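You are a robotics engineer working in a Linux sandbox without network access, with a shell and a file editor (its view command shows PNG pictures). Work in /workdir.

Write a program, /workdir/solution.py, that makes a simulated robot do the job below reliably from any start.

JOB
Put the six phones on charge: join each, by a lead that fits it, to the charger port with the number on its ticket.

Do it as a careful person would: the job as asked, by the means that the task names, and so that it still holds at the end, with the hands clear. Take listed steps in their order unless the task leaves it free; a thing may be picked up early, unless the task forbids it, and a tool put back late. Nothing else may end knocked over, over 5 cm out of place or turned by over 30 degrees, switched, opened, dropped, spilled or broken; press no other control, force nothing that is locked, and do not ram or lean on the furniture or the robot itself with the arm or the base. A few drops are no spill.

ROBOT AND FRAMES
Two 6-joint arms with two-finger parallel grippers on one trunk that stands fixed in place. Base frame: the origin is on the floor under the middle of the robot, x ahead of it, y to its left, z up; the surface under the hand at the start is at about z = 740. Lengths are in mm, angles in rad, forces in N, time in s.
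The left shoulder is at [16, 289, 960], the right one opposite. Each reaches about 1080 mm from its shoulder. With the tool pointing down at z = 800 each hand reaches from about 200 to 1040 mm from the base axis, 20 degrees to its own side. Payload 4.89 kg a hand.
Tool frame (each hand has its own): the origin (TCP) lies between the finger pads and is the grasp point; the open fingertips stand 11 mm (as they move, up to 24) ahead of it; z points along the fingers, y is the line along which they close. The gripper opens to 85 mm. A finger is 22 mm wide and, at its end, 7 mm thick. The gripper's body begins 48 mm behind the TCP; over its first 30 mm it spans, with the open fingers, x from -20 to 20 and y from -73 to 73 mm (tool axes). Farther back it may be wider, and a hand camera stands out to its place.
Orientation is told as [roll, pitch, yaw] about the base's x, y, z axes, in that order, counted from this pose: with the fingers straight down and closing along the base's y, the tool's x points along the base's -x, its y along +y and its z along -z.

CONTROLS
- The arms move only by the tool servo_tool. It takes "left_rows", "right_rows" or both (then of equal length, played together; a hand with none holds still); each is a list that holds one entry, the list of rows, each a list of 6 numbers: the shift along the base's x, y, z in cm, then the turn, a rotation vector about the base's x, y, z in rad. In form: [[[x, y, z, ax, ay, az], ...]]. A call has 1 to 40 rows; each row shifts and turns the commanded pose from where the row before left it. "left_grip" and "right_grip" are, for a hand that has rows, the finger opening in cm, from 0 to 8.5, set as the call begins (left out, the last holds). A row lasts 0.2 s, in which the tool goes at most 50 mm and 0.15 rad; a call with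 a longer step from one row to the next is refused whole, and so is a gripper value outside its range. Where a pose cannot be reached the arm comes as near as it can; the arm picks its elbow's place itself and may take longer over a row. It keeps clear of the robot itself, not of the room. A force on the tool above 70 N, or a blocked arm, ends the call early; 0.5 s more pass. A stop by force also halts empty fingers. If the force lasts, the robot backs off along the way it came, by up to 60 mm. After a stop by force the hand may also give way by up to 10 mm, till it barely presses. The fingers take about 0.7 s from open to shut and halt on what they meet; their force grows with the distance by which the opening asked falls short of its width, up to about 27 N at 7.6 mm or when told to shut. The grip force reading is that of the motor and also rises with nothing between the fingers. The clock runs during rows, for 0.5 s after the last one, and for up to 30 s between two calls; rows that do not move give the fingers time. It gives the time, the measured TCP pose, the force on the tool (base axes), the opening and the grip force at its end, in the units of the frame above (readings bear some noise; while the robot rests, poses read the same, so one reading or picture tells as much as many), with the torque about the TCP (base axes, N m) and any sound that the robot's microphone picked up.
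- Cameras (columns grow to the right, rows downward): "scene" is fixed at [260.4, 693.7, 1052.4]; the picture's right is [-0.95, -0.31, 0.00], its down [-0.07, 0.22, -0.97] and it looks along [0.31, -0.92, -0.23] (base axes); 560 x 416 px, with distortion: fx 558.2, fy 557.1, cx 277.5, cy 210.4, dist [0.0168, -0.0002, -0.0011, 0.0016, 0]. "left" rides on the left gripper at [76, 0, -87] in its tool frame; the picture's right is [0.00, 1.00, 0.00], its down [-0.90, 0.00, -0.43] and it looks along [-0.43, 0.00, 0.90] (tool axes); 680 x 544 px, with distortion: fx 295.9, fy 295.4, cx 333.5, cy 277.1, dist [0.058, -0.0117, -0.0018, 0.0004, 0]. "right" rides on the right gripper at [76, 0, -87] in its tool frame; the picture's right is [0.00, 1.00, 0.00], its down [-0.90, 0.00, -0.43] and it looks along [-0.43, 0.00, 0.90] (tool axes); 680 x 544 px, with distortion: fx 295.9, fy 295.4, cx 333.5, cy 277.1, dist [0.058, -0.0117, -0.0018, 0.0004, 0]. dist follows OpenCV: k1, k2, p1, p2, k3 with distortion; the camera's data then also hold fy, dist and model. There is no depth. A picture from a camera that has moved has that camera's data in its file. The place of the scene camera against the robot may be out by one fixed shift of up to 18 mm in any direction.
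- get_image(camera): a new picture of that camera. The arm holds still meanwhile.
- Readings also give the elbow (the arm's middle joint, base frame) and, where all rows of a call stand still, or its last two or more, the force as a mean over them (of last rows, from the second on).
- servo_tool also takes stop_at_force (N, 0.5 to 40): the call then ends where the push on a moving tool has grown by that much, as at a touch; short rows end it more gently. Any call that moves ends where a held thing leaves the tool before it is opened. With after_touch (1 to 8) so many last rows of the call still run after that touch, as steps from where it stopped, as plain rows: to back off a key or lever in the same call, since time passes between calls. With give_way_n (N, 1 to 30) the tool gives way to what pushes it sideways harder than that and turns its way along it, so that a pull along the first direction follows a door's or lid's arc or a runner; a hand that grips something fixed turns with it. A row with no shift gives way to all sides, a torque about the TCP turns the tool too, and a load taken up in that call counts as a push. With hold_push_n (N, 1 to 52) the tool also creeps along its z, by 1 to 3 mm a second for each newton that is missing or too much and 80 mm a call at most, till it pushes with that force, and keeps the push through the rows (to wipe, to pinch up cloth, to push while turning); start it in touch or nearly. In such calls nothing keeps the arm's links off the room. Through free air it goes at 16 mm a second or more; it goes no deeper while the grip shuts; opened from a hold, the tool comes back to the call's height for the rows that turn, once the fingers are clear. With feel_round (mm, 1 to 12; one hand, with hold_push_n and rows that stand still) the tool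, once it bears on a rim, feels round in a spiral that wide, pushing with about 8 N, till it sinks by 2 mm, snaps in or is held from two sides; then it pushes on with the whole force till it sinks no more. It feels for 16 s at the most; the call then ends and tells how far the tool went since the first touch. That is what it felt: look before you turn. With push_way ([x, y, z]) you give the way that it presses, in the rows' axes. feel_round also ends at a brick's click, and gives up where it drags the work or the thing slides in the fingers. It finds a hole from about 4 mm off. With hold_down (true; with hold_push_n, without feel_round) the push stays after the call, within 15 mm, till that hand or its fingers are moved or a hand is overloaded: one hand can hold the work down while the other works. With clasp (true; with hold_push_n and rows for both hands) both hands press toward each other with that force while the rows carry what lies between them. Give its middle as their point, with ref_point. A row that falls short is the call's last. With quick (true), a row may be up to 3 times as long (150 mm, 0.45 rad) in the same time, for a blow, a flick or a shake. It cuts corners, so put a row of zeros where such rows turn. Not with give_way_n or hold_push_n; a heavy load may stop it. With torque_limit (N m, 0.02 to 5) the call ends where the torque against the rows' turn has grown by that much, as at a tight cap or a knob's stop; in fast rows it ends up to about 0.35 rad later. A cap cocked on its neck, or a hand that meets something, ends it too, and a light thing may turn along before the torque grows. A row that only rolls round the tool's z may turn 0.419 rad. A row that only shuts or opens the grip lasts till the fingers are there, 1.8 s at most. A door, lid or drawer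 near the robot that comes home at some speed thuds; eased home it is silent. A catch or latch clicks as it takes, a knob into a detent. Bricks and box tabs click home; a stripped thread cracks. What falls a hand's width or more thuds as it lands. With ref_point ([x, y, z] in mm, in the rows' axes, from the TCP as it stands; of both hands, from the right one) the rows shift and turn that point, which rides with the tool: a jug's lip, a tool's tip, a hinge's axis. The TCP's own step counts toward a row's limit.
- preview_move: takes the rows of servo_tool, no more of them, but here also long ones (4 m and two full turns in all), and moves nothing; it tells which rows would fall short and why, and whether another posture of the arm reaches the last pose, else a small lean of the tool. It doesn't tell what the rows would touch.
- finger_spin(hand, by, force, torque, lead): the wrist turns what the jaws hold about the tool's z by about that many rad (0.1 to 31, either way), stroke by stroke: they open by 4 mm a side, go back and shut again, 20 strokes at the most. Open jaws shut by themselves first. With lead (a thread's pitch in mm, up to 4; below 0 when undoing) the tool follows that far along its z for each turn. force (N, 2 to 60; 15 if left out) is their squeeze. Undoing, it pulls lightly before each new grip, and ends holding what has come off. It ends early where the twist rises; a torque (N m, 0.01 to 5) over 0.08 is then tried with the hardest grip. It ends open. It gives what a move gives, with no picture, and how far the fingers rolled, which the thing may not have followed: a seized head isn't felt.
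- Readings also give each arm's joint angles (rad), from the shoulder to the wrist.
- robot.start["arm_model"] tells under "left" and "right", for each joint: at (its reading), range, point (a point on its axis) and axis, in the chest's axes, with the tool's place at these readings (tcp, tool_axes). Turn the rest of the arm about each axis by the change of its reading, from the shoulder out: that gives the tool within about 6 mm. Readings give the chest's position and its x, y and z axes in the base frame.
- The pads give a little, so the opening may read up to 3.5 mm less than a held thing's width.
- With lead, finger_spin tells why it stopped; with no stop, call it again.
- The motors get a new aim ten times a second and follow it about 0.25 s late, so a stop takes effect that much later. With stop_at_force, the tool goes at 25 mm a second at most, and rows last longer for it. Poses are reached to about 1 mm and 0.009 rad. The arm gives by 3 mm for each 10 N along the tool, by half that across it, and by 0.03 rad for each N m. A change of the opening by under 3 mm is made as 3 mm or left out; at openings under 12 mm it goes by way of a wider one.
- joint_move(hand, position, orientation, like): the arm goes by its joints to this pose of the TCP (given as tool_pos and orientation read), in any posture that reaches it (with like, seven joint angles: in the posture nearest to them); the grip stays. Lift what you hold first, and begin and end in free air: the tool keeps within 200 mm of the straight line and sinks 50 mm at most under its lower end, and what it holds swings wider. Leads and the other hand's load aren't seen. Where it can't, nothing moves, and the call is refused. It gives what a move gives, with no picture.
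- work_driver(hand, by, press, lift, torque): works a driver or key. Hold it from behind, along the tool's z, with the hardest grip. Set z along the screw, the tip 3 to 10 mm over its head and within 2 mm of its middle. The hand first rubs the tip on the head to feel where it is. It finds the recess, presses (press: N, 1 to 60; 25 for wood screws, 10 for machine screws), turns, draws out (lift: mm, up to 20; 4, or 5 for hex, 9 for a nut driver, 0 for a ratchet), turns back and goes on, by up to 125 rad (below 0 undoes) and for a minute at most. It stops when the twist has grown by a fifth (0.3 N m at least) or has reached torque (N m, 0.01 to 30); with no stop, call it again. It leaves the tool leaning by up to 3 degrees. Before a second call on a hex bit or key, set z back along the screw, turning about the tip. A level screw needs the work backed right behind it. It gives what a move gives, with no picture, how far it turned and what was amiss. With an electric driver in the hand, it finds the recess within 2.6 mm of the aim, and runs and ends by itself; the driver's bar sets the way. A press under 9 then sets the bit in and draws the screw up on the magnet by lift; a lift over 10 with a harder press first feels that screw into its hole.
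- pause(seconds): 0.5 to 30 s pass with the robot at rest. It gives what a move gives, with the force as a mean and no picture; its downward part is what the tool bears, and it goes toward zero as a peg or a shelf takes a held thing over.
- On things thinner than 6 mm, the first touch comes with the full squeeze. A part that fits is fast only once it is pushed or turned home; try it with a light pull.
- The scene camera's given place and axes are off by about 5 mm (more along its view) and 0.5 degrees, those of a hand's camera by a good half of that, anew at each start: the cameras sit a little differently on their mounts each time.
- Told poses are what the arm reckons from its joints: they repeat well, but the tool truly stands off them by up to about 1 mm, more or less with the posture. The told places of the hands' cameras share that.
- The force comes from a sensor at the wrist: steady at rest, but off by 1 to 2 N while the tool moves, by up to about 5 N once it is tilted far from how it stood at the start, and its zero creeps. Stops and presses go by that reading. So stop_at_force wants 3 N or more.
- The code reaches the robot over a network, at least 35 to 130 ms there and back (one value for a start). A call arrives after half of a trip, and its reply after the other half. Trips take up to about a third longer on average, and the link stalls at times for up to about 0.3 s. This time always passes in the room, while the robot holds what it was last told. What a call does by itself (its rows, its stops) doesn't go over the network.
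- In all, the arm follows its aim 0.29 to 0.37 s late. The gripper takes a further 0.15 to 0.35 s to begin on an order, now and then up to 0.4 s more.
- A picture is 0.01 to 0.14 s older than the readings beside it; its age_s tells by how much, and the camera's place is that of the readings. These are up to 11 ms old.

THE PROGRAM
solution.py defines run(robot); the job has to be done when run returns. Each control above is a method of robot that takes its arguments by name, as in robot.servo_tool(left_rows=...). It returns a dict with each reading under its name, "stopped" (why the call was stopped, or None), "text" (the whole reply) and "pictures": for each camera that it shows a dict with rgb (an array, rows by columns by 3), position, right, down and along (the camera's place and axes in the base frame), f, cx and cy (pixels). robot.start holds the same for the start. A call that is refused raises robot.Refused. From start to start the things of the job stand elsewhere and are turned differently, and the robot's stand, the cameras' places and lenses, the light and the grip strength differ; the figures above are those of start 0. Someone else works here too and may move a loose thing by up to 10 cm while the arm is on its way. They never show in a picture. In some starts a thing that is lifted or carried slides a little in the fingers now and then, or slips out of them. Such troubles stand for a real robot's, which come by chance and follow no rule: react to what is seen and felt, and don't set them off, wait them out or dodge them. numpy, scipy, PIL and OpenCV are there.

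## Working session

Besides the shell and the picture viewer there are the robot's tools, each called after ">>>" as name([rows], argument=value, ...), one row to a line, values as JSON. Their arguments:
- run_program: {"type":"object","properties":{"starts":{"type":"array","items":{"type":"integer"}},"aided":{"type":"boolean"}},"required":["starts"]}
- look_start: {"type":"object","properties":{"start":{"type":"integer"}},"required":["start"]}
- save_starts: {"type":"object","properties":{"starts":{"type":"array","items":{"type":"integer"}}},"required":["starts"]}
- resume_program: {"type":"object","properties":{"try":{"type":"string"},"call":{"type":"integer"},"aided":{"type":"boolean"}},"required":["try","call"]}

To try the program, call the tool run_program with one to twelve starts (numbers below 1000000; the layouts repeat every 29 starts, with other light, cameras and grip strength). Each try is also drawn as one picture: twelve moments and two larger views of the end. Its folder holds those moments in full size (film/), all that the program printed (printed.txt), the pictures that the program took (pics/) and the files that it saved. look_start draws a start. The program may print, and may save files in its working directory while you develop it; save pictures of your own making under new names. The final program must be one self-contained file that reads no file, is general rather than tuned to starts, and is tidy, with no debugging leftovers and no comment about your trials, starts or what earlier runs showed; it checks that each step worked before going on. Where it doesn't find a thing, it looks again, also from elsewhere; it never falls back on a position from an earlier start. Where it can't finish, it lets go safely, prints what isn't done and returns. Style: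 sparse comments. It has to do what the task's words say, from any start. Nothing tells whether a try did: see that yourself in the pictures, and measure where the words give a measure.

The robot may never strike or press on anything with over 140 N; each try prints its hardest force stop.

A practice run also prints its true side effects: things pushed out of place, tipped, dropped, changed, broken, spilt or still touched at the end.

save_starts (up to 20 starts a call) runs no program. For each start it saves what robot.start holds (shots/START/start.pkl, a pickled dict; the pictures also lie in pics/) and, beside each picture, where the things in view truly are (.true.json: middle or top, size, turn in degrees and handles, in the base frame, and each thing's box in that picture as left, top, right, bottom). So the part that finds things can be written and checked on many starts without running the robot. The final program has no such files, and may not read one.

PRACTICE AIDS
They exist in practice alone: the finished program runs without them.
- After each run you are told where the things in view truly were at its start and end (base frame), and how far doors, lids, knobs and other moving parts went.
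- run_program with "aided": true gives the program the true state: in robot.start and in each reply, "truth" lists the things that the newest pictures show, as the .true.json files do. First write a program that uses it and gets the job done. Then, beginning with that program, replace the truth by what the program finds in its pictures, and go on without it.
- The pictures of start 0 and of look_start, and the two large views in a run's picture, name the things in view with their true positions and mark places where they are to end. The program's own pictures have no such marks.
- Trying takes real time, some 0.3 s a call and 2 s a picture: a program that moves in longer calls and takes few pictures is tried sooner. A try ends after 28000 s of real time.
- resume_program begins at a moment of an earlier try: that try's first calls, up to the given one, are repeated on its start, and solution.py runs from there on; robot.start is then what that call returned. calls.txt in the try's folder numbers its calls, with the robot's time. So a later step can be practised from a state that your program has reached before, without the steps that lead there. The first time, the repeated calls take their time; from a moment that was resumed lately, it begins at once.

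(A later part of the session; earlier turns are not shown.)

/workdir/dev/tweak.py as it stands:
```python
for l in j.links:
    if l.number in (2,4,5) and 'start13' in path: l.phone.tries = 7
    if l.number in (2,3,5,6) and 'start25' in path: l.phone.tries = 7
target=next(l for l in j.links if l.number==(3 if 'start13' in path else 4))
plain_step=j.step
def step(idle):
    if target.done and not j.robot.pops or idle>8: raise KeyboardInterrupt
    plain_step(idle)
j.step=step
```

```bash
cd /workdir/dev && cat chart.py tracer.py skills.py
```

```text
from fixture import *
from collections import namedtuple
from functools import lru_cache
from itertools import combinations, permutations

Shape = namedtuple("Shape", "width height nose nose_width nose_height")
SHAPES = {"wide": Shape(16, 9, 9, 12.3, 4.5), "flat": Shape(12, 8, 7, 8.4, 2.6), "round": Shape(9, 9, 14, 3.4, 1)}
KINDS = {"white": ("flat", "wide"), "black": ("round", "wide")}
BODY, RELIEF = 25.0, 10.0
AXIS = TABLE + 4.5


def ahead(heading):
    return np.stack([np.cos(heading), np.sin(heading), 0 * heading], -1)


def wrap(angle):
    return (angle + np.pi) % (2 * np.pi) - np.pi


def planar(numbers):
    return np.stack([numbers.real, numbers.imag], -1)


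class Chart:
    """A plan of the table from pictures taken at one place: what is white, black or thicker than a cable."""

    def __init__(self, views, x0, x1, y0, y1, cell):
        self.view, self.corner, self.cell = views[0], np.array([x0, y0]), cell
        self.grid = level_grid(x0, x1, y0, y1, AXIS, cell)
        self.seen = np.zeros(self.grid.shape[:2], bool)
        self.white, self.black = np.zeros((2,) + self.seen.shape, np.float32)
        for view in views:
            uv = view.project(self.grid)
            seen = (uv > 3).all(2) & (uv[..., 0] < view.rgb.shape[1] - 4) & (uv[..., 1] < view.finger_row)
            fresh = seen & ~self.seen
            for own, new in zip((self.white, self.black), self.unmix(view, seen)):
                own[fresh] = new[fresh]
            self.seen |= seen
        self.cover = self.white + self.black
        self.bulk = cv2.morphologyEx(self.cover, cv2.MORPH_OPEN, disc(int(7.5 / cell) | 1))

    def unmix(self, view, seen):
        pixels = view.rgb[::3, ::3].reshape(-1, 3).astype(np.float32)
        pale = pixels[pixels.min(1) >= np.percentile(pixels.min(1), 98)].mean(0)
        balance = pale.mean() / pale
        pixels *= balance
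        mat = np.median(pixels[pixels[:, 1] > 1.25 * pixels[:, 0] + 5], axis=0)
        tint = mat - mat.mean()
        rgb = view.warp(view.rgb.astype(np.float32) * balance, self.grid)
        light = rgb.mean(2)
        green = rgb @ (tint * mat.mean() / (tint @ tint))
        hue = (blur(green, 1) - 2) / (blur(light, 1) + 1)
        bare = ((hue > 0.65) & seen).astype(np.float32) + 1e-9
        small = [cv2.resize(layer, None, fx=self.cell / 4, fy=self.cell / 4, interpolation=cv2.INTER_AREA)
                 for layer in (light * bare, green * bare, bare)]
        small = [cv2.resize(blur(layer, 2) + 0.02 * blur(layer, 10) + 1e-5 * layer.mean(), bare.shape[::-1])
                 for layer in small]
        mat_light, mat_green = small[0] / small[2] + 1, small[1] / small[2] + 1
        stray = np.linalg.norm(rgb - light[..., None] - green[..., None] * tint / mat.mean(), axis=2) / (light + 25)
        plain = np.clip((0.45 - stray) / 0.2, 0, 1)
        cover = np.clip((0.72 - np.clip(green / mat_green, 0, 1) * plain) / 0.5, 0, 1)
        cover *= np.clip((0.85 - hue * plain * mat_light / mat_green) / 0.25, 0, 1)
        bright = np.maximum(mat_light, 0.8 * np.median(mat_light))
        white = cover * np.clip((light / bright - 0.95) / 0.25, 0, 1)
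        return white, cover - white

    def at(self, layer, points):
        return sample(layer, ((np.asarray(points)[..., :2] - self.corner) / self.cell)[..., ::-1])

    def shown(self, places, heights):
        """Where the chart shows points at these places (complex) and heights."""
        below = complex(*self.view.origin[:2])
        return planar(below + (places - below) * ((self.view.origin[2] - AXIS) / (self.view.origin[2] - heights)))


class Plug:
    """A plug; its pose is x, y, heading, rise over the table and tilt, nose up."""

    def __init__(self, kind, colour, pose, score=1.0, socket=None):
        self.kind, self.colour, self.score, self.socket, self.shape = kind, colour, score, socket, SHAPES[kind]
        self.pose = np.r_[pose, 0.0, 0.0][:5]
        self.middle = np.r_[self.pose[:2], TABLE + self.shape.height / 2 + self.pose[3]]
        self.heading, self.tilt = float(wrap(self.pose[2])), self.pose[4]
        self.tail, self.tip = self.point(-BODY / 2 - RELIEF), self.point(BODY / 2 + self.shape.nose)

    def point(self, along):
        return self.middle + np.multiply.outer(along, np.cos(self.tilt) * ahead(self.heading) + np.sin(self.tilt) * UP)

    def settled(self):
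        """This plug put flat or resting on one end, where the fit is near to that."""
        tilt = self.tilt * (abs(self.tilt) > (0.05 if self.colour == "white" else 0.125))
        nose = -tilt * (BODY / 2 + self.shape.nose) - (self.shape.height - self.shape.nose_height) / 2
        resting = max(abs(tilt) * BODY / 2, nose)
        pose = self.pose if self.pose[3] > resting + 3.5 else [*self.pose[:3], resting, tilt]
        return Plug(self.kind, self.colour, pose, self.score)

    def clearance(self, outline):
        """How far the plug lies outside this polygon."""
        return -max(cv2.pointPolygonTest(outline, (x, y), True) for x, y, _ in self.point([-20, 0, 12]).tolist())


@lru_cache
def plug_edges(kind):
    """Rows of: place along and across, outward normal, half height, weight, is metal."""
    shape = SHAPES[kind]
    w, h, n, m, end = shape.width / 2, shape.height / 2 - 1, shape.nose_width / 2, shape.nose_height / 2, BODY / 2
    rows = [[a, w, 0, 1, 1.2 if kind == "round" else h, 1, 0] for a in np.linspace(2 - end, end - 2, 7)]
    rows += [[-end, b, -1, 0, h, (w - 3) / 2.5, 0] for b in np.linspace(4, max(4, w - 1), 2)]
    rows += [[end, (w + n) / 2, 1, 0, h, 1, 0], [end + shape.nose, n / 2, 1, 0, m, 1.5, 1]]
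    rows += [[end + a * shape.nose, n, 0, 1, m, 0.7, 1] for a in (0.4, 0.75)]
    rows += [[-end - a, b, 0, 1, 0.8, 0.8, 0] for a, b in ((4, 3), (8, 2.5), (13, 2))]
    return np.r_[rows, np.array(rows) * [1, -1, 1, -1, 1, 1, 1]]


def plug_score(chart, kind, colour, poses, margin):
    """How well plugs at these poses fit the chart, 1 at best."""
    edges, layer = plug_edges(kind), getattr(chart, colour)
    place, normal, (half, weight, metal) = edges[:, :2] @ [1, 1j], edges[:, 2:4] @ [1, 1j], edges[:, 4:].T
    x, y, heading, rise, tilt = poses.T[..., None]

    def shown(spots, above):
        places = x + 1j * y + np.exp(1j * heading) * (spots - (1 - np.cos(tilt)) * spots.real - np.sin(tilt) * above)
        return chart.shown(places, TABLE + SHAPES[kind].height / 2 + rise + np.sin(tilt) * spots.real + above)

    rims = np.array([place - normal * np.minimum(margin, np.abs(place.imag)), place + normal * margin])
    points = shown(rims[:, None, None], np.array([half, -half])[:, None])
    within, beyond = np.where(metal, chart.at(chart.cover, points), chart.at(layer, points)).min(1)
    core = chart.at(layer, shown(np.linspace(-9, 9, 5), 0)).mean(1)
    return (within - beyond) @ weight / weight.sum() + 0.5 * (core - 1)


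def lattice(*values):
    return np.stack(np.meshgrid(*values, indexing="ij"), -1).reshape(-1, len(values))


def fit_plug(charts, kind, colour, pose, flat=True):
    def score(poses, margin):
        return np.mean([plug_score(chart, kind, colour, poses, margin) for chart in charts], 0)

    around = lattice(*[[0, -1, 1]] * 3, *[[0] if flat else [0, -1, 1]] * 2) * [1, 1, 0.06, 1.5, 0.08]
    if not flat:
        lifts = lattice(np.arange(0, 26, 1.5), np.arange(-0.42, 0.43, 0.07))
        sight = charts[0].view.origin - [*pose[:2], AXIS]
        poses = pose + np.c_[np.outer(lifts[:, 0], sight[:2] / sight[2]), 0 * lifts[:, 0], lifts]
        pose = poses[score(poses, 2.0).argmax()]
    finest = max(1.2 * charts[0].cell, 0.8)
    for step, margin in ((1.6, 2.2), (0.8, 1.5), (0.4, finest), (0.15, finest)):
        for _ in range(5):
            scores = score(pose + step * around, margin)
            pose = (pose + step * around)[scores.argmax()]
            if scores.argmax() == 0:
                break
    return Plug(kind, colour, pose, scores.max())


def lump(charts, plug):
    """The x, y and heading of a plug-sized thing near this plug, whichever way up it lies."""
    poses = lattice(*[np.arange(-18, 19, 2)] * 2, np.arange(-4, 5) * 0.2, np.arange(0, 22, 3)) + [*plug.pose[:3], AXIS]
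    x, y, heading, z = poses.T[..., None]
    places = x + 1j * y + np.exp(1j * heading) * (lattice(np.linspace(-12, 12, 5), [-4, 0, 4]) @ [1, 1j])
    filled = np.min([chart.at(np.minimum(3 * chart.cover, 1), chart.shown(places, z)) for chart in charts], 0).mean(1)
    best = poses[filled.argmax()]
    near = (filled > filled.max() - 0.07) & (np.linalg.norm((poses - best)[:, :2], axis=1) < 10)
    return poses[near, :3].mean(0) if filled.max() > 0.7 else plug.pose[:3]


def find_plugs(chart, allowed):
    """Likely plugs in the allowed cells of the chart; they may overlap."""
    found = []
    for colour, kinds in KINDS.items():
        mass = blur(getattr(chart, colour), 3 / chart.cell)
        seeds = (mass > 0.62) & (mass > cv2.dilate(mass, disc(int(5 / chart.cell) | 1)) - 0.03) & allowed
        seeds = chart.grid[seeds][:, :2]
        seeds = seeds[np.unique(np.round(seeds / 3), axis=0, return_index=True)[1]]
        poses = np.c_[np.repeat(seeds, 24, 0), np.tile(lattice(np.arange(24) * np.pi / 12, [0], [0]), (len(seeds), 1))]
        scores = np.max([plug_score(chart, kind, colour, poses, 2.5) for kind in kinds], 0) if len(seeds) else [0]
        while np.max(scores) > 0.38:
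            pose = poses[scores.argmax()]
            found += [fit_plug([chart], kind, colour, pose) for kind in kinds]
            scores[(np.hypot(*(poses - pose)[:, :2].T) < 7) & (np.abs(wrap(poses[:, 2] - pose[2])) < 0.7)] = 0
    return found


def overlap(plug, other):
    spine = np.linspace(-20, 14, 12)
    return np.linalg.norm(plug.point(spine[3:])[:, None] - other.point(spine), axis=2).min(1).mean() < 8.5


def distinct(plugs):
    """The best plug at each place, and one of the other kind where that fits nearly as well."""
    kept = []
    for plug in sorted(plugs, key=lambda plug: -plug.score):
        rivals = [other for other in kept if overlap(plug, other)]
        if all(rival.kind != plug.kind and rival.score < plug.score + 0.12 for rival in rivals):
            kept.append(plug)
    return kept
from chart import *

CABLE = 330.0
STRIDE = 4.0


def merged(first, second, colour):
    """The cost of a cable of this colour passing each cell, from the first chart where it has seen the cell."""
    own, cover = (np.where(first.seen, getattr(first, name), getattr(second, name)) for name in (colour, "cover"))
    own = blur(own, 1.0)
    cost = 1 - np.maximum(own / max(0.5, np.percentile(own[own > 0.3], 30)) * 0.9, 0.6 * blur(cover, 1.0))
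    return np.where(first.seen | second.seen, np.clip(cost, 0, 1), 0.6).astype(np.float32)


def trace(chart, cost, plug, goals):
    """Beam search along a plug's cable. Gives each goal's cost and path, and last the best path to anywhere."""
    turns = np.arange(-4, 5) * 0.11
    place, heading, total = np.array([complex(*plug.tail[:2])]), np.array([plug.heading + np.pi]), np.zeros(1)
    history, arrivals = [(place, [0])], [(np.inf, 0, 0)] * len(goals)
    for step in range(1, int((CABLE + 45) / STRIDE)):
        parent = np.repeat(np.arange(len(place)), len(turns))
        heading = (heading[:, None] + turns).ravel()
        place = place[parent] + STRIDE * np.exp(1j * heading)
        total = (total[:, None] + 5 * turns ** 2).ravel() + 3 * chart.at(cost, planar(place)) ** 2
        order = np.argsort(total)
        order = order[total[order] < total[order[0]] + 14]
        bins = np.rint(np.c_[planar(place) / 2, wrap(heading) / 0.2][order]) @ [1e6, 1e2, 1]
        keep = order[np.sort(np.unique(bins, return_index=True)[1])[:500]]
        place, heading, total = place[keep], heading[keep], total[keep]
        history.append((place, parent[keep]))
        for index, goal in enumerate(goals if step * STRIDE > CABLE - 70 else ()):
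            miss = (complex(*goal.tail[:2]) - place) * np.exp(-1j * goal.heading)
            hanging = 6 * bool(plug.socket or goal.socket)
            excess = (step * STRIDE + miss.real - CABLE - hanging) / (6 + hanging)
            final = (total + (miss.imag / 2.5) ** 2 + (miss.real / 4) ** 2 + (wrap(heading - goal.heading) / 0.45) ** 2
                     + 4 * np.log1p(excess ** 2))
            arrivals[index] = min(arrivals[index], (final.min(), step, final.argmin()))

    def path(step, index):
        points = []
        for places, parents in history[step::-1]:
            points.append(places[index])
            index = parents[index]
        return planar(np.array(points[::-1]))

    endings = [arrival[1:] for arrival in arrivals] + [(int((CABLE + RELIEF + BODY) / STRIDE) - 1, 0)]
    return [arrival[0] for arrival in arrivals], [path(*ending) for ending in endings]


def drape(first, second):
    """Roughly how a cable comes to lie between two plugs."""
    t = np.linspace(0, 1, 60)[:, None]
    for bulge in range(0, 300, 10):
        curve = (first.tail + (second.tail - first.tail) * t * t * (3 - 2 * t)
                 - 3 * bulge * t * (1 - t) * ((1 - t) * ahead(first.heading) + t * ahead(second.heading)))
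        if np.linalg.norm(np.diff(curve, axis=0), axis=1).sum() > CABLE - 10:
            break
    return curve
from tracer import *

PITCH = -0.35
TIP = 23.8
CARRY = TABLE + 62
PLAY = (0.06, 0.025)


class Grip(namedtuple("Grip", "centre heading width pitch lean", defaults=[0.0])):
    """Where the fingertips come down round a thing of this width; they pitch along its heading and lean across it."""

    @property
    def opening(self):
        return max(self.width + 8, 13)

    def pose(self, roll=0.0):
        axes = attitude(self.heading, 0, self.lean + roll) @ attitude() @ attitude(0, self.pitch)
        position = np.r_[self.centre[:2], 0] - axes @ [0, 0, TIP]
        position[2] = TABLE + 11 * abs(axes[2, 0]) + (self.opening / 2 + 7) * abs(axes[2, 1]) - TIP * axes[2, 2]
        return position, axes

    def pose_for(self, hand):
        """The least rolled pose that this arm has room for."""
        poses = (self.pose(roll) for roll in (0, -0.05, -0.1, -0.15))
        return next((pose for pose in poses if hand.room(*pose) > 0), None)

    def front(self):
        """The largest x that the fingers reach at the height of the charger or under it."""
        along, across = np.cos(self.heading), abs(np.sin(self.heading))
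        low = 11 * abs(along) + (self.opening / 2 + 7) * across
        high = 20 * abs(along) + (self.opening / 2 + 32 + 80 * abs(self.lean)) * across
        return self.centre[0] + max(low, high + 50 * np.tan(self.pitch) * along)

    def clutter(self, chart, layer="cover"):
        """How much lies under each of the fingers, from 0 to 1."""
        across = np.linspace(self.width / 2 + 1 + 3.5 * chart.cell, self.opening / 2 + 7.5, 6)
        spots = np.add.outer(np.linspace(-12, 10, 12), 1j * np.outer([1, -1], across))
        points = planar(complex(*self.centre[:2]) + np.exp(1j * self.heading) * spots)
        return np.sort(chart.at(getattr(chart, layer), points).swapaxes(0, 1).reshape(2, -1))[:, -4:].mean(1)


def glide(hand, *path, **options):
    reply = move({hand: path}, **options)
    if reply["stopped"]:
        raise Unable(f"the {hand.side} arm was stopped: {reply['stopped']}")


def lower(hand, position, axes):
    """Go down along the fingers till they touch, at about this pose. Gives how much sooner they did."""
    if not move({hand: [(position - 7 * axes[:, 2], axes)]}, step=5, stop_at_force=6)["stopped"]:
        move({hand: [(position + 4 * axes[:, 2], axes)]}, step=1.2, stop_at_force=4)
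    return hand.position[2] - position[2]


def take(hand, grip, leeway=2.5):
    """Close the fingers just above the table or what lies on it. Gives the table's height as this arm reckons it."""
    position, axes = grip.pose_for(hand)
    glide(hand, (position - 60 * axes[:, 2], axes), grip=grip.opening, rest=1)
    early = lower(hand, position, axes)
    if early > leeway:
        raise Unable("something is in the way of the fingers")
    glide(hand, (position + min(early + 1.3, 4.8) * UP, axes))
    glide(hand, (hand.aim, axes), grip=0, rest=5)
    if hand.opening < grip.width / 3:
        raise Unable("the fingers closed on nothing")
    return TABLE + np.clip(early, -1, 1)


def let_go(hand):
    glide(hand, (hand.aim, hand.aim_axes), grip=min(max(hand.opening + 7, 13), OPEN), rest=4)
    glide(hand, (hand.aim - 75 * hand.aim_axes[:, 2], hand.aim_axes), step=25)


def lay(hand, grip):
    position, axes = grip.pose_for(hand)
    glide(hand, (position - 8 * axes[:, 2], axes), step=8)
    move({hand: [(position + UP, axes)]}, step=2, stop_at_force=4)
    let_go(hand)


def push(hand, position, force):
    """Push toward this position, then ease off. True if a plug has snapped in."""
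    snaps = hand.robot.snaps
    move({hand: [(position, hand.aim_axes)]}, step=1.2, stop_at_force=force)
    if np.linalg.norm(hand.force) > 8:
        move({hand: [(hand.position - [1.5, 0, 0], hand.aim_axes)]})
    return hand.robot.snaps > snaps


def probe(hand, tip, axes, place, depth):
    """One straight push of the held plug at place. Gives where its tip stuck, or None if it snapped in."""
    mouth = place - axes @ tip
    glide(hand, (mouth - [5, 0, 0], axes), step=3, rest=1)
    for force in (22, 35):
        if push(hand, mouth + [depth + force / 4, 0, 0], force):
            return None
        if hand.position[0] < mouth[0] + depth - 2:
            break
    stop = hand.position + hand.axes @ tip
    glide(hand, (mouth - [5, 0, 0], axes), step=3)
    return stop


def likeliest_angles(tried, depths):
    """The pitch and roll to try next: a plug jams the deeper, the less it is out of line."""
    angles = lattice(np.arange(-0.21, 0.22, 0.03), np.arange(-0.15, 0.16, 0.015))
    off = np.linalg.norm((angles[:, None] - tried) / PLAY, axis=2)
    misfit = np.var(4 / np.maximum(off, 1) - depths, axis=1) * len(tried) / 0.3
    ruled_out = (20 / (1 + (off / 0.9) ** 6)).sum(1)
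    return angles[(misfit + ruled_out + np.linalg.norm(angles / [0.08, 0.05], axis=1)).argmin()]


def insert(hand, tip, axes, place, depth):
    """Feel for the hole with the held plug, then for the angle that doesn't jam. True once it has snapped in."""
    glide(hand, (place - axes @ tip - [8, 0, 0], axes), step=12, rest=2)
    stops = []
    for side, up in ((0, 0), (0, 2), (0, -2), (2, 0), (-2, 0), (0, -4), (0, 4), (0, -6), (0, 6)):
        stops.append(probe(hand, tip, axes, place + [0, side, up], depth))
        if stops[-1] is None:
            return True
        if np.ptp(stops, axis=0)[0] > 1.3:
            break
    if np.ptp(stops, axis=0)[0] < 0.7:
        return False
    tried, stops = [np.zeros(2)], [max(stops, key=lambda stop: stop[0])]
    for _ in range(14):
        depths = [stop[0] for stop in stops]
        tried.append(likeliest_angles(tried, depths))
        turned = attitude(0, *tried[-1]) @ attitude() @ axes
        stops.append(probe(hand, tip, turned, np.r_[place[0], stops[np.argmax(depths)][1:]], depth))
        if stops[-1] is None:
            return True
    return False
```

```bash
cd /workdir/dev && sed -n 1,330p job.py
```

```text
from skills import *

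SOCKET_HEIGHT = 32.0
ELBOW_ROOM = 25.0


class Listener:
    """The robot, with counts of the sounds heard: a plug snaps in and pops out."""

    def __init__(self, robot):
        self.robot, self.start, self.snaps, self.pops = robot, robot.start, 0, 0

    def hear(self, reply):
        heard = " ".join(line for line in reply["text"].splitlines() if line.startswith("heard"))
        self.snaps += heard.count("snap")
        self.pops += heard.count("pop")
        return reply

    def servo_tool(self, **orders):
        try:
            return self.hear(self.robot.servo_tool(**orders))
        except self.robot.Refused as refusal:
            raise Unable(f"a move was refused: {refusal}")

    def get_image(self, camera):
        return self.hear(self.robot.get_image(camera=camera))


class Socket:
    """A hole as each hand that serves it has measured it; the colour of its plug and the hand that put that in."""

    def __init__(self, y, kinds):
        self.y, self.kinds, self.places, self.contrasts = y, kinds, {}, {}
        self.colour = self.hand = None
        self.tries = self.shifts = self.misses = 0

    @property
    def place(self):
        return np.mean(list(self.places.values()), 0)


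class Link:
    """A phone's socket and the port that its ticket names."""

    def __init__(self, number, phone, port):
        self.number, self.phone, self.port, self.sockets = number, phone, port, (phone, port)

    @property
    def begun(self):
        return self.phone.colour or self.port.colour

    @property
    def done(self):
        return self.phone.colour and self.port.colour


class Lead:
    """The small and the wide plug, the cable from one to the other, and how sure it is that they belong together."""

    def __init__(self, plugs, path, margin):
        self.plugs, self.path, self.margin = plugs, path, margin
        self.link, self.keep_off = None, []

    @property
    def loose_ends(self):
        return [end for end in (0, 1) if not self.plugs[end].socket]

    def path_from(self, end):
        return self.path[::-1] if end else self.path

    def crossing(self, end, point):
        """How far this end, put at point, would stray toward or over its mate's side, which coils the cable."""
        mate, sockets = self.plugs[1 - end], self.link.sockets
        forward, left = (point - mate.middle)[:2]
        left -= min(forward, 0) * np.tan(np.clip(mate.heading, -0.7, 0.7))
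        return max(0, 30 - left * np.sign(sockets[end].y - sockets[1 - end].y))


def best_pairs(costs, count):
    """The cheapest count pairs of a row and a column, and their cost."""
    rows, columns = costs.shape
    padded = np.pad(costs, ((0, columns - count), (0, rows - count)))
    padded[rows:, columns:] = 1e6
    pairs = [(i, j) for i, j in zip(*optimize.linear_sum_assignment(padded)) if i < rows and j < columns]
    return sum(costs[pair] for pair in pairs), pairs


def threat(plug, outline):
    """About 1 if a cable along this outline would cover or shut in the plug, 0 if it stays well away."""
    clearance = plug.clearance(outline)
    return np.clip((ELBOW_ROOM + 7 - clearance) / 14, 0, 1) + 0.01 * max(0, -clearance)


class Job:
    def __init__(self, robot):
        self.robot = Listener(robot)
        self.hands = self.left, self.right = Hand(self.robot, "left"), Hand(self.robot, "right")
        self.links, self.leads, self.plugs, self.charts = [], [], [], {}

    @property
    def sockets(self):
        return [socket for link in self.links for socket in link.sockets]

    def side_of(self, point):
        return self.left if point[1] > self.middle else self.right

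    def travel(self, hand, pose, grip=OPEN):
        """Go there through free air, with the other arm out of the way."""
        move({**{other: [other.park] for other in self.hands}, hand: [pose]}, grip=grip, rest=1)

    def visit(self, hand, lens, axes):
        self.travel(hand, hand.viewpoint(lens, axes))
        return hand.look()

    # The charger and the phones

    def find_fixture(self):
        for x, y in ((620, 20), (680, -60), (560, -100), (640, 120)):
            found = find_charger(self.visit(self.left, [x, y, 1090], attitude(0, PITCH)))
            if found:
                self.face, self.middle = found
                self.right.wall = self.middle - 520
                return
        raise Unable("the charger was not found")

    def digits(self, hand, first, last, height, count):
        for x, y in ((-60, 0), (-30, 30), (-90, -20), (-45, 60)):
            lens = [self.face + x, self.middle + (first + last) / 2 + y, TABLE + 220]
            view = self.visit(hand, lens, attitude(0, PITCH))
            digits = find_digits(view, self.face, self.middle + first, self.middle + last, TABLE + height)
            if len(digits) == count:
                return digits
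        raise Unable("the numbers could not be read")

    def read_tickets(self):
        tickets = self.digits(self.left, 105, 380, 38, 3) + self.digits(self.right, -380, -105, 38, 3)
        labels = self.digits(self.right, -105, 105, 56, 6)
        likeness = np.array([[ticket @ label for _, label in labels] for _, ticket in tickets])
        for row, column in zip(*optimize.linear_sum_assignment(-likeness)):
            if likeness[row, column] < 0.8:
                raise Unable("a ticket matches no port")
            phone, port = Socket(tickets[row][0], ("flat", "round")), Socket(labels[column][0], ("wide",))
            self.links.append(Link(column + 1, phone, port))

    def measure(self, hand, sockets):
        """Find these sockets with this hand's camera. Gives those that show an empty hole."""
        if not sockets:
            return []
        ys = [socket.y for socket in sockets]
        stops = np.linspace(max(ys) + 45, min(ys) - 45, 3 + int(np.ptp(ys) / 80))
        views = [self.visit(hand, [self.face - 128, y, TABLE + 103], attitude(0, -0.6)) for y in stops]
        glide(hand, (hand.aim + [-40, 0, 80], hand.aim_axes))
        empty = []
        for socket in sockets:
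            guess = np.array([self.face, socket.y, TABLE + SOCKET_HEIGHT])
            place, kind, contrast = find_socket(views, guess, socket.kinds)
            if contrast > max(0.22, 0.7 * socket.contrasts.get(hand, 0)) and abs(place[2] - guess[2]) < 3.5:
                socket.places[hand], socket.y, socket.kinds = place, place[1], (kind,)
                socket.contrasts.setdefault(hand, contrast)
                empty.append(socket)
        return empty

    def serves(self, hand, socket):
        return (hand.sign * (socket.y - self.middle) > -60
                and hand.room(np.array([self.face - 20, socket.y, TABLE + 54]), attitude(0, PITCH)) > -10)

    def find_sockets(self):
        for hand in self.hands:
            for _ in range(3):
                self.measure(hand, [own for own in self.sockets if self.serves(hand, own) and hand not in own.places])
        if not all(socket.places for socket in self.sockets):
            raise Unable("a socket was not found")
        self.face = np.median([link.port.place[0] for link in self.links])

    # The leads

    def seated(self, socket):
        """A plugged-in plug where the survey shows it."""
        middle = self.charts[self.side_of(socket.place)].view.drop(socket.place - [BODY / 2, 0, 0], AXIS)
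        return Plug(socket.kinds[0], socket.colour, [*middle[:2], 0], socket=socket)

    def loose_plugs(self, chart, wanted):
        x, y = chart.grid[..., 0], chart.grid[..., 1]
        allowed = wanted & (x < self.face + np.where(abs(y - self.middle) < 105, -4, 12))
        for socket in self.sockets:
            if socket.colour:
                spot = chart.view.drop(socket.place - [BODY / 2, 0, 0], AXIS)
                allowed &= (abs(x - spot[0]) > 22) | (abs(y - spot[1]) > 12)
        return [plug for plug in find_plugs(chart, allowed) if plug.score > 0.4]

    def survey(self, offset):
        views = {hand: [] for hand in self.hands}
        lenses = {hand: offset + [self.face - 170, self.middle + 180 * hand.sign, TABLE + 280] for hand in views}
        for pitch in (-0.3, 0.3):
            move({hand: [hand.viewpoint(lenses[hand], attitude(0, pitch))] for hand in views}, grip=OPEN, rest=1)
            for hand in views:
                views[hand].insert(0, hand.look())
        self.take_stock(views)

    def take_stock(self, views):
        plugs = []
        for hand in self.hands:
            chart = Chart(views[hand], self.face - 420, self.face + 40, self.middle - 520, self.middle + 520, 1.0)
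            aside = hand.sign * (chart.grid[..., 1] - self.middle)
            plugs += self.loose_plugs(chart, (aside > -20) & (aside < 470))
            self.charts[hand] = chart
        for old in (lead.plugs[end] for lead in self.leads for end in lead.loose_ends):
            plug = fit_plug([self.charts[self.side_of(old.middle)]], old.kind, old.colour, old.pose * [1, 1, 1, 0, 0])
            plug.score += 0.15
            plugs += [plug] * int(plug.score > 0.35)
        self.plugs = distinct(plugs)
        self.plugs += [self.seated(socket) for link in self.links for socket in link.sockets
                       if socket.colour and not link.done]
        self.leads = [lead for colour in KINDS for lead in self.pair_up(colour)]

    def follow(self, plug, goals):
        own = self.charts[self.side_of(plug.middle)]
        other = next(chart for chart in self.charts.values() if chart is not own)
        return trace(own, merged(own, other, plug.colour), plug, goals)

    def lead_from(self, plug):
        """The lead of a plug whose mate is hidden, which is guessed to lie where the cable ends."""
        path, kinds = self.follow(plug, [])[1][-1], KINDS[plug.colour]
        order = 1 if plug.kind == kinds[0] else -1
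        mate = Plug(kinds[::order][1], plug.colour, [*path[-3], np.arctan2(*(path[-1] - path[-7])[::-1])], 0)
        return Lead([plug, mate][::order], path[:-8][::order], 0)

    def pair_up(self, colour):
        """Which plugs share a cable, by tracing and by what the last survey found."""
        ends = [[plug for plug in self.plugs if (plug.colour, plug.kind) == (colour, kind)] for kind in KINDS[colour]]
        count = sum(not link.done and KINDS[colour][0] in link.phone.kinds for link in self.links)
        traces = [self.follow(small, ends[1]) for small in ends[0]]
        costs = np.minimum([own for own, _ in traces], 40).reshape(len(ends[0]), len(ends[1]))
        costs += 200 * np.outer(*([bool(plug.socket) for plug in plugs] for plugs in ends))
        for lead in self.leads:
            stayed = ([np.exp(-(np.linalg.norm(plug.middle - old.middle) / 50) ** 2) * (old.colour == colour)
                       for plug in plugs] for old, plugs in zip(lead.plugs, ends))
            costs -= 0.7 * min(lead.margin, 15) * np.outer(*stayed)
        costs = np.pad(costs, (0, count), constant_values=48)
        costs[len(ends[0]):, len(ends[1]):] = 1000
        costs += np.add.outer(*([25 * max(0, 0.7 - plug.score) - 50 * bool(plug.socket) for plug in plugs] + [0] * count
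                                for plugs in ends))
        total, pairs = best_pairs(costs, count)
        leads = []
        for row, column in pairs:
            plugs = ends[0][row:row + 1] + ends[1][column:column + 1]
            barred = costs.copy()
            barred[row, column] += 40
            if len(plugs) == 2:
                leads.append(Lead(plugs, traces[row][1][column], best_pairs(barred, count)[0] - total))
            elif plugs:
                leads.append(self.lead_from(*plugs))
        return leads

    # The order of the work

    def allot(self):
        """Give each unfinished link a lead: the one it has begun with, else the nearest that fits."""
        def distance(link, lead):
            filled = [socket if socket.colour else None for socket in link.sockets]
            if filled != [plug.socket for plug in lead.plugs] or lead.plugs[0].kind not in link.phone.kinds:
                return 1e8
            return (lead.path[:, 1].mean() - link.phone.y) ** 2

        links = [link for link in self.links if not link.done]
        costs = np.reshape([distance(link, lead) for link in links for lead in self.leads], (len(links), len(self.leads)))
        for row, column in zip(*optimize.linear_sum_assignment(costs)):
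            self.leads[column].link = links[row] if costs[row, column] < 1e8 else None
        return [lead for lead in self.leads if lead.link]

    def ground(self, link):
        """The outline of the table that the link's cable encloses."""
        cable = drape(*(Plug("wide", None, [self.face - BODY / 2, socket.y, 0]) for socket in link.sockets))
        return np.float32([[self.face + 60, link.phone.y], *cable[::3, :2], [self.face + 60, link.port.y]])

    def lane(self, socket):
        """The line over which a cable hangs from this socket."""
        return np.float32([[self.face + 60, socket.y], [self.face - 130, socket.y]])

    def plan(self):
        """The leads in the order that lays the fewest cables over loose plugs."""
        leads = self.allot()
        costs = np.zeros((len(leads), len(leads)))
        for row, lead in zip(costs, leads):
            link, ground = lead.link, self.ground(lead.link)
            row += [sum(threat(other.plugs[end], ground) for end in other.loose_ends) for other in leads]
            row += abs(link.phone.y - link.port.y) / 3000 + 2 * max(0, link.phone.tries + link.port.tries - 5)
            row += bool(link.begun) * (-3 if lead.margin > 6 else 1)
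        order = min(permutations(range(len(leads))), key=lambda order: sum(costs[p] for p in combinations(order, 2)))
        grounds = [self.ground(link) for link in self.links if link.done]
        for index in order:
            leads[index].keep_off, grounds = grounds, grounds + [self.ground(leads[index].link)]
        return [leads[index] for index in order]

    def first_end(self, lead):
        def trouble(end):
            plug, other, socket = lead.plugs[end], lead.plugs[1 - end], lead.link.sockets[end]
            span = np.hypot(self.face - BODY - RELIEF - other.tail[0], socket.y - other.tail[1])
            rival = any(link.sockets[1 - end].colour == plug.colour and not link.done for link in self.links)
            return (0.5 * threat(other, self.lane(socket)) + max(0, span - 190) / 50 + 0.3 * socket.tries
                    + 2 * (rival and lead.margin < 8) + abs(plug.middle[1] - socket.y) / 1000 + (not plug.score)
                    + min(lead.crossing(end, socket.place) / 40, 1))

        return min(lead.loose_ends, key=trouble)

    def in_the_way(self, queue, first):
        """A lead and an end to shift before this end of the first lead is plugged in, if there is any."""
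        link = queue[0].link
        for lead in queue:
            outline = self.lane(link.sockets[first]) if lead is queue[0] else self.ground(link)
            for end in lead.loose_ends:
                plug, socket = lead.plugs[end], lead.link.sockets[end]
                covered = plug.clearance(outline) < ELBOW_ROOM and socket is not link.sockets[first]
                if socket.shifts < 3 and (covered or not self.holds(plug, socket)):
                    return lead, end
        return None

    # Handling a plug

    def limit(self, y):
        return min([self.face] + [socket.place[0] for socket in self.sockets if abs(socket.y - y) < 65]) - 2

    def fits(self, grip, hand):
        x, y = grip.centre[:2]
        overhung = x > self.face - 110 and any(abs(own.y - y) < grip.opening / 2 for own in self.sockets if own.colour)
        return not overhung and grip.front() < self.limit(y) and grip.pose_for(hand) is not None

    def holds(self, plug, socket):
        """The hands and grips with which the plug could go straight into the socket, if nothing lay beside it."""
        if not plug.score or abs(plug.heading) > 1.6 or not -0.6 < plug.tilt < 0.3:
```

```bash
cd /workdir/dev && sed -n 330,600p job.py; cat harness.py stub.py
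```

```text
        if not plug.score or abs(plug.heading) > 1.6 or not -0.6 < plug.tilt < 0.3:
            return []
        hands = sorted(socket.places, key=lambda hand: -hand.sign * (plug.middle[1] - self.middle))
        pitch = PITCH + max(0, -0.15 - plug.tilt)
        grips = [Grip(plug.point(along), plug.heading, plug.shape.width, pitch) for along in (0, -3, -6)]
        return [(hand, grip) for hand in hands for grip in grips if self.fits(grip, hand) and hand.room(*grip.pose()) > 0]

    def close_look(self, lead, end):
        """Find the plug's pose in space, from both sides and along the fingers' way. Gives the hand and last chart."""
        plug = lead.plugs[end]
        hand = next((hand for hand, _ in self.holds(plug, lead.link.sockets[end])), self.side_of(plug.middle))
        axes, (x, y, _) = attitude(np.clip(plug.heading, -1.2, 1.2), PITCH), plug.middle
        lenses = [plug.middle - 165 * axes[:, 2] + aside * axes[:, 1] for aside in (95, -95, 0)]
        charts = [Chart([self.visit(hand, lens, axes)], x - 90, x + 90, y - 90, y + 90, 0.5) for lens in lenses]
        lead.plugs[end] = self.locate(plug, charts[::-1])
        return hand, charts[-1]

    def locate(self, plug, charts):
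        """The plug as these charts show it; its score is 0 if it is rolled over, hidden or gone."""
        guesses = self.loose_plugs(charts[0], np.linalg.norm(charts[0].grid - plug.middle, axis=2) < 15)
        guesses = [guess for guess in guesses if (guess.kind, guess.colour) == (plug.kind, plug.colour)]
        guesses = sorted(guesses, key=lambda guess: -guess.score)[:2]
        guesses.append(fit_plug(charts[:1], plug.kind, plug.colour, plug.pose))
        found = max((fit_plug(charts, plug.kind, plug.colour, guess.pose, flat=False) for guess in guesses),
                    key=lambda fit: fit.score + 0.1 * np.cos(fit.heading - plug.heading))
        return found.settled() if found.score > 0.3 else Plug(plug.kind, plug.colour, lump(charts, plug), 0)

    def free_space(self, lead, end, reach):
        """A chart, the distance from other things on it, and that from where cables are still to come."""
        plug, chart = lead.plugs[end], self.charts[self.side_of(lead.plugs[end].middle)]
        free = ((blur(chart.cover, 1.0) < 0.5) & chart.seen).astype(np.uint8)

        def cells(points):
            return [np.rint(points[:, :2] - chart.corner).astype(np.int32)[:, ::-1]]

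        own = (lead.path_from(end)[:reach + 20], 7), (plug.point([-22, 24]), 9), (plug.point([-6, 15]), plug.shape.width + 6)
        for points, width in own:
            cv2.polylines(free, cells(points), False, 1, width)
        for socket in self.sockets:
            if socket.colour:
                cv2.polylines(free, cells(self.lane(socket) + [55, 0]), False, 0, 6)
        spare = free.copy()
        for outline in lead.keep_off + [self.lane(lead.link.sockets[1 - end])]:
            cv2.fillPoly(spare, cells(outline), 0)
            cv2.polylines(spare, cells(outline), False, 0, 20)
        return chart, cv2.distanceTransform(free, cv2.DIST_L2, 3), cv2.distanceTransform(spare, cv2.DIST_L2, 3)

    def free_spot(self, hand, grip, lead, end):
        """The grip at the best place to draw it to, and where that leaves the plug."""
        plug, other, socket = lead.plugs[end], lead.plugs[1 - end], lead.link.sockets[end]
        held = np.r_[grip.centre[:2], AXIS]
        reach = np.linalg.norm(lead.path_from(end) - held[:2], axis=1).argmin()
        chart, free, spare = self.free_space(lead, end, reach)
        anchor = other.socket.place - [BODY + RELIEF, 0, 0] if other.socket else other.tail
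        tether = max(0.8 * (CABLE - STRIDE * reach), np.linalg.norm(held - anchor))
        turn = np.clip(grip.heading - plug.heading, -1.7, 1.7) - grip.heading
        turn *= np.clip(1.2 - np.linalg.norm(plug.middle - held) / 100, 0, 1)
        offset = attitude(turn) @ attitude() @ (plug.middle - held)
        start, stages = np.r_[plug.point([0, -25]), [held]], np.linspace(0.3, 1, 8)[:, None, None]
        options = []
        for shift in lattice(np.arange(-144, 61, 8), np.arange(-128, 129, 8), [0]):
            distance, stretch = np.linalg.norm(shift), np.linalg.norm(held + shift - anchor) - tether
            if distance < 12 * min(socket.shifts, 4) or (other.socket and stretch > 0):
                continue
            spot = Plug(plug.kind, plug.colour, [*(held + shift + offset)[:2], plug.heading + turn])
            way = start + stages * (np.r_[spot.point([0, -25]), [held + shift]] - start)
            brushed = (chart.at(free, way) < [8, 5, grip.opening / 2 + 7]).any(1).mean()
            between = np.linspace(spot.tail, other.tail, 20)
            astride = (chart.at(spare, between) == 0).mean() * np.linalg.norm(spot.tail - other.tail) * (not other.socket)
            merit = (min(chart.at(spare, spot.point(np.linspace(-20, 12, 5))).min(), 25) - 0.1 * distance - 12 * brushed
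                     - 0.3 * max(0, shift @ ahead(plug.heading)) - 0.5 * max(0, spot.middle[0] - self.face + 50)
                     - 0.1 * max(0, stretch) - 0.12 * astride - 0.6 * lead.crossing(end, spot.middle)
                     - 0.02 * min(socket.tries, 7) * abs(spot.middle[1] - socket.y))
            options.append((merit, shift, spot))
        for _, shift, spot in sorted(options, key=lambda option: -option[0]):
            moved = grip._replace(centre=held + shift, heading=grip.heading + turn)
            after = Grip(spot.middle, spot.heading, plug.shape.width, PITCH).pose()
            if self.fits(moved, hand) and max(arm.room(*after) for arm in socket.places) > 10:
                return moved, spot
        return None, None

    def centre_on_cable(self, hand, grip, colour):
        """This grip set right by a look from straight above, if the cable lies free there."""
        x, y = grip.centre[:2]
        chart = Chart([self.visit(hand, [x, y, TABLE + 170], grip.pose()[1])], x - 40, x + 40, y - 40, y + 40, 0.5)
        grips = [grip._replace(centre=[x, y, AXIS] + aside * ahead(grip.heading + np.pi / 2), heading=grip.heading + turn)
                 for aside, turn in lattice(np.arange(-7, 7.1, 0.5), [0, -0.1, 0.1, -0.2, 0.2])]

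        def merit(option):
            line = option.centre + np.outer(np.linspace(-11, 11, 9), ahead(option.heading))
            return chart.at(blur(getattr(chart, colour), 2), line).mean() - option.clutter(chart).max()

        grip = max((option for option in grips if self.fits(option, hand)), key=merit, default=None)
        return grip if grip and merit(grip) > 0.15 else None

    def handles(self, lead, end, chart):
        """A hand and its freest grip on the plug's body, its neck, the near and the far cable; the best first."""
        plug, nearer = lead.plugs[end], self.side_of(lead.plugs[end].middle)
        path = np.r_[plug.point(np.arange(-10, -23, -4))[:, :2], lead.path_from(end)[1:]]
        ways = path[4:47:2] - path[10:53:2]
        cable = [Grip(spot, heading, 5, 0) for spot, heading in zip(path[7::2], np.arctan2(ways[:, 1], ways[:, 0]))]
        body = [Grip(plug.point(along), plug.heading, plug.shape.width, 0) for along in (0, 7, -7, 14)]
        if chart.at(blur(getattr(chart, plug.colour), 4), plug.point([-6, 0, 6])).mean() < 0.4:
            body = []
        neck = [Grip(plug.point(-27), plug.heading, 5, 0)]
        handles = []
        for rank, grips in enumerate((body, neck, cable[:4], cable[4:])):
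            options = []
            for index, grip in enumerate(grips):
                grip = grip._replace(heading=wrap(grip.heading + np.pi * (abs(grip.heading) > 1.65)))
                least, most = np.sort(grip.clutter(chart if rank < 3 else self.charts[nearer]))
                drawback = 6 * rank + 0.5 * index + (15 * most if rank else 5 * most + 20 * least)
                if (most if rank else max(grip.clutter(chart, "bulk"))) < 0.7:
                    options += [(drawback - (hand is nearer), hand, grip) for hand in self.hands if self.fits(grip, hand)]
            handles += sorted(options, key=lambda option: option[0])[:1]
        return [handle[1:] for handle in sorted(handles, key=lambda handle: handle[0])]

    def put_down(self, hand, grip, socket):
        """Lay the held thing there; a plug that is held on edge is tipped over."""
        if 6 < hand.opening < grip.width - 2.5:
            leaning = [grip._replace(lean=side * 0.7 * (-1) ** socket.shifts) for side in (1, -1)]
            grip = next((option for option in leaning if self.fits(option, hand)), grip)
        lay(hand, grip)

    def shift(self, lead, end, chart):
        """Draw a plug to a better place; repeated shifts go by other holds."""
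        plug, socket = lead.plugs[end], lead.link.sockets[end]
        handles = self.handles(lead, end, chart)
        first = (socket.shifts - 1) // 2 % max(len(handles), 1)
        for hand, grip in handles[first:] + handles[:first]:
            moved, spot = self.free_spot(hand, grip, lead, end)
            if moved and grip.width == 5:
                grip = self.centre_on_cable(hand, grip, plug.colour)
            if moved and grip:
                position, axes = grip.pose_for(hand)
                self.travel(hand, (position + 80 * UP, axes))
                take(hand, grip, 2.5 if grip.width == 5 else 5)
                glide(hand, (hand.aim + 6 * UP, axes))
                self.put_down(hand, moved, socket)
                lead.plugs[end] = spot
                return
        raise Unable("no free hold on the lead")

    def clear_away(self, lead, end):
        lead.link.sockets[end].shifts += 1
        self.shift(lead, end, self.close_look(lead, end)[1])

    def lift(self, hand, plug):
        """Draw the held plug back along the table till it is clear of the phones, and raise it."""
        back = max(0, (plug.tip[0] - self.limit(plug.tip[1]) + 8) / max(np.cos(plug.heading), 0.5))
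        drawn, axes = hand.aim + 2 * UP - back * ahead(plug.heading), hand.aim_axes
        glide(hand, (drawn, axes), (drawn - (CARRY - plug.middle[2]) * axes[:, 2], axes), step=12)

    def plug_in(self, lead, end):
        """One go at plugging in this end of the lead, or at making it ready for that."""
        socket = lead.link.sockets[end]
        socket.tries += 1
        hand, chart = self.close_look(lead, end)
        plug = lead.plugs[end]
        grips = [grip for arm, grip in self.holds(plug, socket) if arm is hand and max(grip.clutter(chart)) < 0.5]
        if not grips or socket.misses > 1:
            socket.shifts, socket.misses = socket.shifts + 1, 0
            return self.shift(lead, end, chart)
        socket.misses += 1
        table = take(hand, grips[0])
        tip = (plug.tip + (table - TABLE) * UP - hand.position) @ hand.axes * [1, 0, 1]
        self.lift(hand, plug)
        if abs(hand.opening - plug.shape.width) < 1.8:
            place, axes = socket.places[hand].copy(), attitude(0, grips[0].pitch + plug.tilt)
            place[2] = (place[2] + table + SOCKET_HEIGHT) / 2
            above = np.array([place[0] - 20, place[1], CARRY]) - axes @ tip
            glide(hand, (np.minimum(above, [hand.aim[0], np.inf, np.inf]), axes), (above, axes), step=15)
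            slack = max(self.face - place[0], 0)
            if insert(hand, tip, axes, place, plug.shape.nose + slack):
                socket.colour, socket.hand, socket.places[hand] = plug.colour, hand, place + [slack, 0, 0]
                lead.plugs[end] = self.seated(socket)
                return let_go(hand)
            glide(hand, (hand.aim - [12, 0, 0], hand.aim_axes), (above, axes), step=6)
        resting = self.free_spot(hand, grips[0], lead, end)[0] or grips[0]
        position, axes = resting.pose_for(hand)
        glide(hand, (position + (CARRY - AXIS) * UP, axes), step=15)
        self.put_down(hand, resting, socket)
        self.measure(hand, [socket])
        raise Unable("the plug did not go in")

    def press(self, socket):
        """Feel for the plug in this socket and push it home. True if it was not home before."""
        hand, width, loose = socket.hand, SHAPES[socket.kinds[0]].width, False
        position, axes = Grip(socket.places[hand] - [BODY / 2 + 4, 0, 0], 0, width, PITCH).pose()
        position[2] += socket.places[hand][2] - AXIS
        self.travel(hand, (position - 90 * axes[:, 2], axes), width + 9)
        if not move({hand: [(position, axes)]}, step=5, stop_at_force=4)["stopped"]:
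            glide(hand, (hand.aim, axes), grip=0, rest=5)
            if hand.opening < width / 2:
                socket.colour, loose = None, True
            elif abs(hand.opening - width) < 1.8:
                loose = push(hand, hand.aim + [22, 0, 0], 25)
                glide(hand, (np.r_[hand.aim[0], position[1:]], axes))
        let_go(hand)
        return loose

    def check_seats(self):
        """For each pop, look for the empty hole, or else feel for the plug that has come partly out."""
        pops, self.robot.pops = self.robot.pops, 0
        for hand in self.hands if pops else ():
            for socket in self.measure(hand, [own for own in self.sockets if own.colour and own.hand is hand]):
                socket.colour, pops = None, pops - 1
        for socket in self.sockets:
            if socket.colour and pops > 0:
                pops -= self.press(socket)

    def step(self, idle):
        self.check_seats()
        if all(link.done for link in self.links):
            return
        self.survey(min(idle, 1) * 35 * ahead(2.4 * idle))
        queue = self.plan()
        found = sum(all(plug.score for plug in lead.plugs) for lead in queue)
        if queue and (found == sum(not link.done for link in self.links) or idle > 1):
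            end = self.first_end(queue[0])
            obstacle = self.in_the_way(queue, end)
            if obstacle:
                self.clear_away(*obstacle)
            else:
                self.plug_in(queue[0], end)

    def connect_all(self):
        idle = best = 0
        while idle < 30 and (self.robot.pops or not all(link.done for link in self.links)):
            try:
                self.step(idle)
            except Unable:
                self.release()
            count = sum(bool(socket.colour) for socket in self.sockets)
            idle, best = (0, count) if count > best else (idle + 1, best)

    def release(self):
        for hand in self.hands:
            if hand.position[2] < TABLE + 110:
                let_go(hand)

    def work(self):
        self.find_fixture()
        self.read_tickets()
        self.find_sockets()
        self.connect_all()
        for socket in self.sockets:
            if socket.colour:
                self.press(socket)
        self.connect_all()

    def park(self):
        move({hand: [hand.park] for hand in self.hands})


def run(robot):
    job = Job(robot)
    for stage in (job.work, job.release, job.park):
        try:
            stage()
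        except Unable as reason:
            print("Stopped:", reason)
    for number in sorted(set(range(1, 7)) - {link.number for link in job.links if link.done}):
        print(f"Phone {number} is not on charge.")
"""Dev only: records every call and the job's decisions."""
import pickle, time, functools, traceback, os, sys
import numpy as np
import job, skills, core
np.set_printoptions(suppress=True, precision=1, linewidth=200)
STATE = {'n': 0}
def note(*a):
    with open('notes.txt', 'a') as f: print(STATE['n'], *a, file=f)
def strip(r):
    r = dict(r)
    if 'pictures' in r: r['pictures'] = {c: {k: v for k, v in p.items() if k != 'rgb'} for c, p in r['pictures'].items()}
    return r
class Rec:
    def __init__(s, robot):
        s.robot = robot; s.start = robot.start; s.Refused = robot.Refused
        s.dump(('start', {}, strip(robot.start)))
    def dump(s, x):
        with open('calls.pkl', 'ab') as f: pickle.dump((STATE['n'],) + x, f)
    def __getattr__(s, n):
        def f(**k):
            r = getattr(s.robot, n)(**k); STATE['n'] += 1; s.dump((n, k, strip(r)))
            if r.get('truth'): STATE['truth'] = r['truth']
            if n == 'servo_tool':
                extra = [l for l in r['text'].split('\n') if not l.startswith(('left_', 'right_', 'time', 'chest'))]
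                if r['stopped'] or 'heard' in r['text'] or 'feel_round' in k or k.get('stop_at_force', 0) > 10:
                    c = 'left' if 'left_rows' in k else 'right'
                    note('   .', c[0], np.array(r[c + '_tool_pos']), 'F', np.array(r[c + '_force']), 'w', r[c + '_gripper_width'], ' | '.join(extra)[:260])
            return r
        return f
def show(x):
    if isinstance(x, job.Plug): return f"<{x.colour[0]}.{x.kind} {x.middle[0]:.1f},{x.middle[1]:.1f} {np.degrees(x.heading):.0f}d{f' up{x.pose[3]:.1f} t{np.degrees(x.tilt):.0f}' if x.pose[3:].any() else ''} s{x.score:.2f}{' IN' if x.socket else ''}>"
    if isinstance(x, job.Socket): return f"[{x.kinds[0]} " + ' '.join(h.side[0] + str(p) for h, p in x.places.items()) + ']'
    if isinstance(x, job.Link): return f"link{x.number}"
    if isinstance(x, job.Lead): return f"lead{x.link.number if x.link else ''}({show(x.plugs[0])}{show(x.plugs[1])} m{x.margin:.0f})"
    if isinstance(x, job.Hand): return x.side
    if isinstance(x, job.Grip): return f"grip({x.centre[:2]} {np.degrees(x.heading):.0f}d w{x.width} p{x.pitch:.2f} l{x.lean})"
    if isinstance(x, (job.Job, job.Chart)): return ''
    if isinstance(x, (list, tuple)): return '(' + ' '.join(map(show, x)) + ')'
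    if isinstance(x, float): return f'{x:.2f}'
    if isinstance(x, np.ndarray) and x.ndim == 2: return ''
    return str(x)
def spy(owner, name, before=False, after=None):
    f = getattr(owner, name)
    @functools.wraps(f)
    def g(*a, **k):
        if before: note(name, '<-', *map(show, a))
        try: r = f(*a, **k)
        except job.Unable as e: note(name, 'UNABLE', e); raise
        if after: after(r, *a)
        else: note(name, '->', show(r))
        return r
    setattr(owner, name, g)
def surveyed(r, j, *a):
    used = [p for l in j.leads for p in l.plugs]
    note('survey', len(j.plugs), 'plugs', 'cpu', round(time.process_time()), 'order', *[f'{l.link.number}:m{l.margin:.0f}' for l in r])
    for lead in r: note('     ', show(lead.link), show(lead))
    if [p for p in j.plugs if p not in used]: note('      spare', show([p for p in j.plugs if p not in used]))
    keep = {k: v for k, v in j.__dict__.items() if k not in ('charts', 'robot', 'step', 'connect_all')}
    robots = [h.robot for h in j.hands]
    for h in j.hands: h.robot = None
    pickle.dump(keep, open(f"state_{STATE['n']}.pkl", 'wb'))
    for h, rb in zip(j.hands, robots): h.robot = rb
def truth_near(p):
    T = [t for t in STATE.get('truth', []) if 'plug' in t['name']]
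    if not T: return ''
    t = min(T, key=lambda t: np.linalg.norm(t['centre'] - p)); return f"TRUE {t['name'][:5]} {t['centre']} {t.get('yaw', 0) + 90:.0f}d t{90 - t.get('tilt', 0)}"
def install():
    spy(job.Job, 'plan', after=surveyed); spy(job.Job, 'clear_away', before=True, after=lambda *a: None)
    spy(job.Job, 'plug_in', before=True, after=lambda *a: None)
    spy(job.Job, 'measure', after=lambda r, j, h, s: s and note('measure ->', show(r))); spy(job.Job, 'centre_on_cable', after=lambda r, j, h, g, c: note('centre', show(g), '->', show(r))); spy(job.Job, 'shift', after=lambda r, j, lead, end, *a: note('shift ->', show(lead.plugs[end])))
    spy(job.Job, 'close_look', after=lambda r, j, lead, end: note('close', show(lead.plugs[end]), truth_near(lead.plugs[end].middle)))
    spy(job.Job, 'press', after=lambda r, j, s: note('press', show(s), s.colour, r))
    spy(job, 'take', after=lambda r, h, g, *a: note('take', h.side, show(g), '-> table', round(r, 2), 'width', h.opening))
    spy(job, 'insert'); spy(job, 'lay', after=lambda r, h, g: note('lay', show(g)))
    plain = skills.push
    def push(hand, *a):
        if hand.opening < 18 and STATE.get('shot') != STATE.get('takes'): STATE['shot'] = STATE.get('takes'); hand.look()
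        return plain(hand, *a)
    skills.push = push
    taking = job.take
    def take(*a): STATE['takes'] = STATE.get('takes', 0) + 1; return taking(*a)
    job.take = take
def run(robot):
    install(); t0 = time.time()
    try: job.run(Rec(robot))
    except Exception: note(traceback.format_exc()); print(traceback.format_exc()[-400:])
    print('calls', STATE['n'], 'real', round(time.time() - t0), 'cpu', round(time.process_time()))
def resume(robot):
    """Carry on from the saved state whose arm readings match."""
    import glob, json
    install(); t0 = time.time()
    for path in open('/workdir/dev/resume.txt').read().split():
        st = pickle.load(open('/workdir/runs/' + path, 'rb'))
        if all(np.abs(h.position - robot.start[h.side + '_tool_pos']).max() < 1.5 for h in st['hands']):
            log = {}
            with open('/workdir/runs/' + os.path.dirname(path) + '/calls.pkl', 'rb') as f:
                try:
                    while 1: c = pickle.load(f); log[c[0]] = c[3].get('time')
                except EOFError: pass
            STATE['n'] = int(path.split('_')[-1][:-4])
            if abs(log[STATE['n'] - 2] - robot.start['time']) < 3: break
    else: return print('no state', robot.start['time'])
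    j = job.Job.__new__(job.Job); j.__dict__.update(st); j.robot = job.Listener(Rec(robot)); j.charts = {}
    for h in j.hands: h.robot = j.robot
    for s in j.sockets: s.tries = min(s.tries, 1)
    exec(open('/workdir/dev/tweak.py').read(), dict(globals(), j=j, path=path))
    try: j.connect_all(); j.release(); j.park()
    except KeyboardInterrupt: j.release(); j.park()
    except Exception: note(traceback.format_exc()); print(traceback.format_exc()[-400:])
    print(path, 'undone', [l.number for l in j.links if not l.done], 'calls', STATE['n'], 'real', round(time.time() - t0))
import sys
sys.path.insert(0,'/workdir/dev')
from harness import run
```

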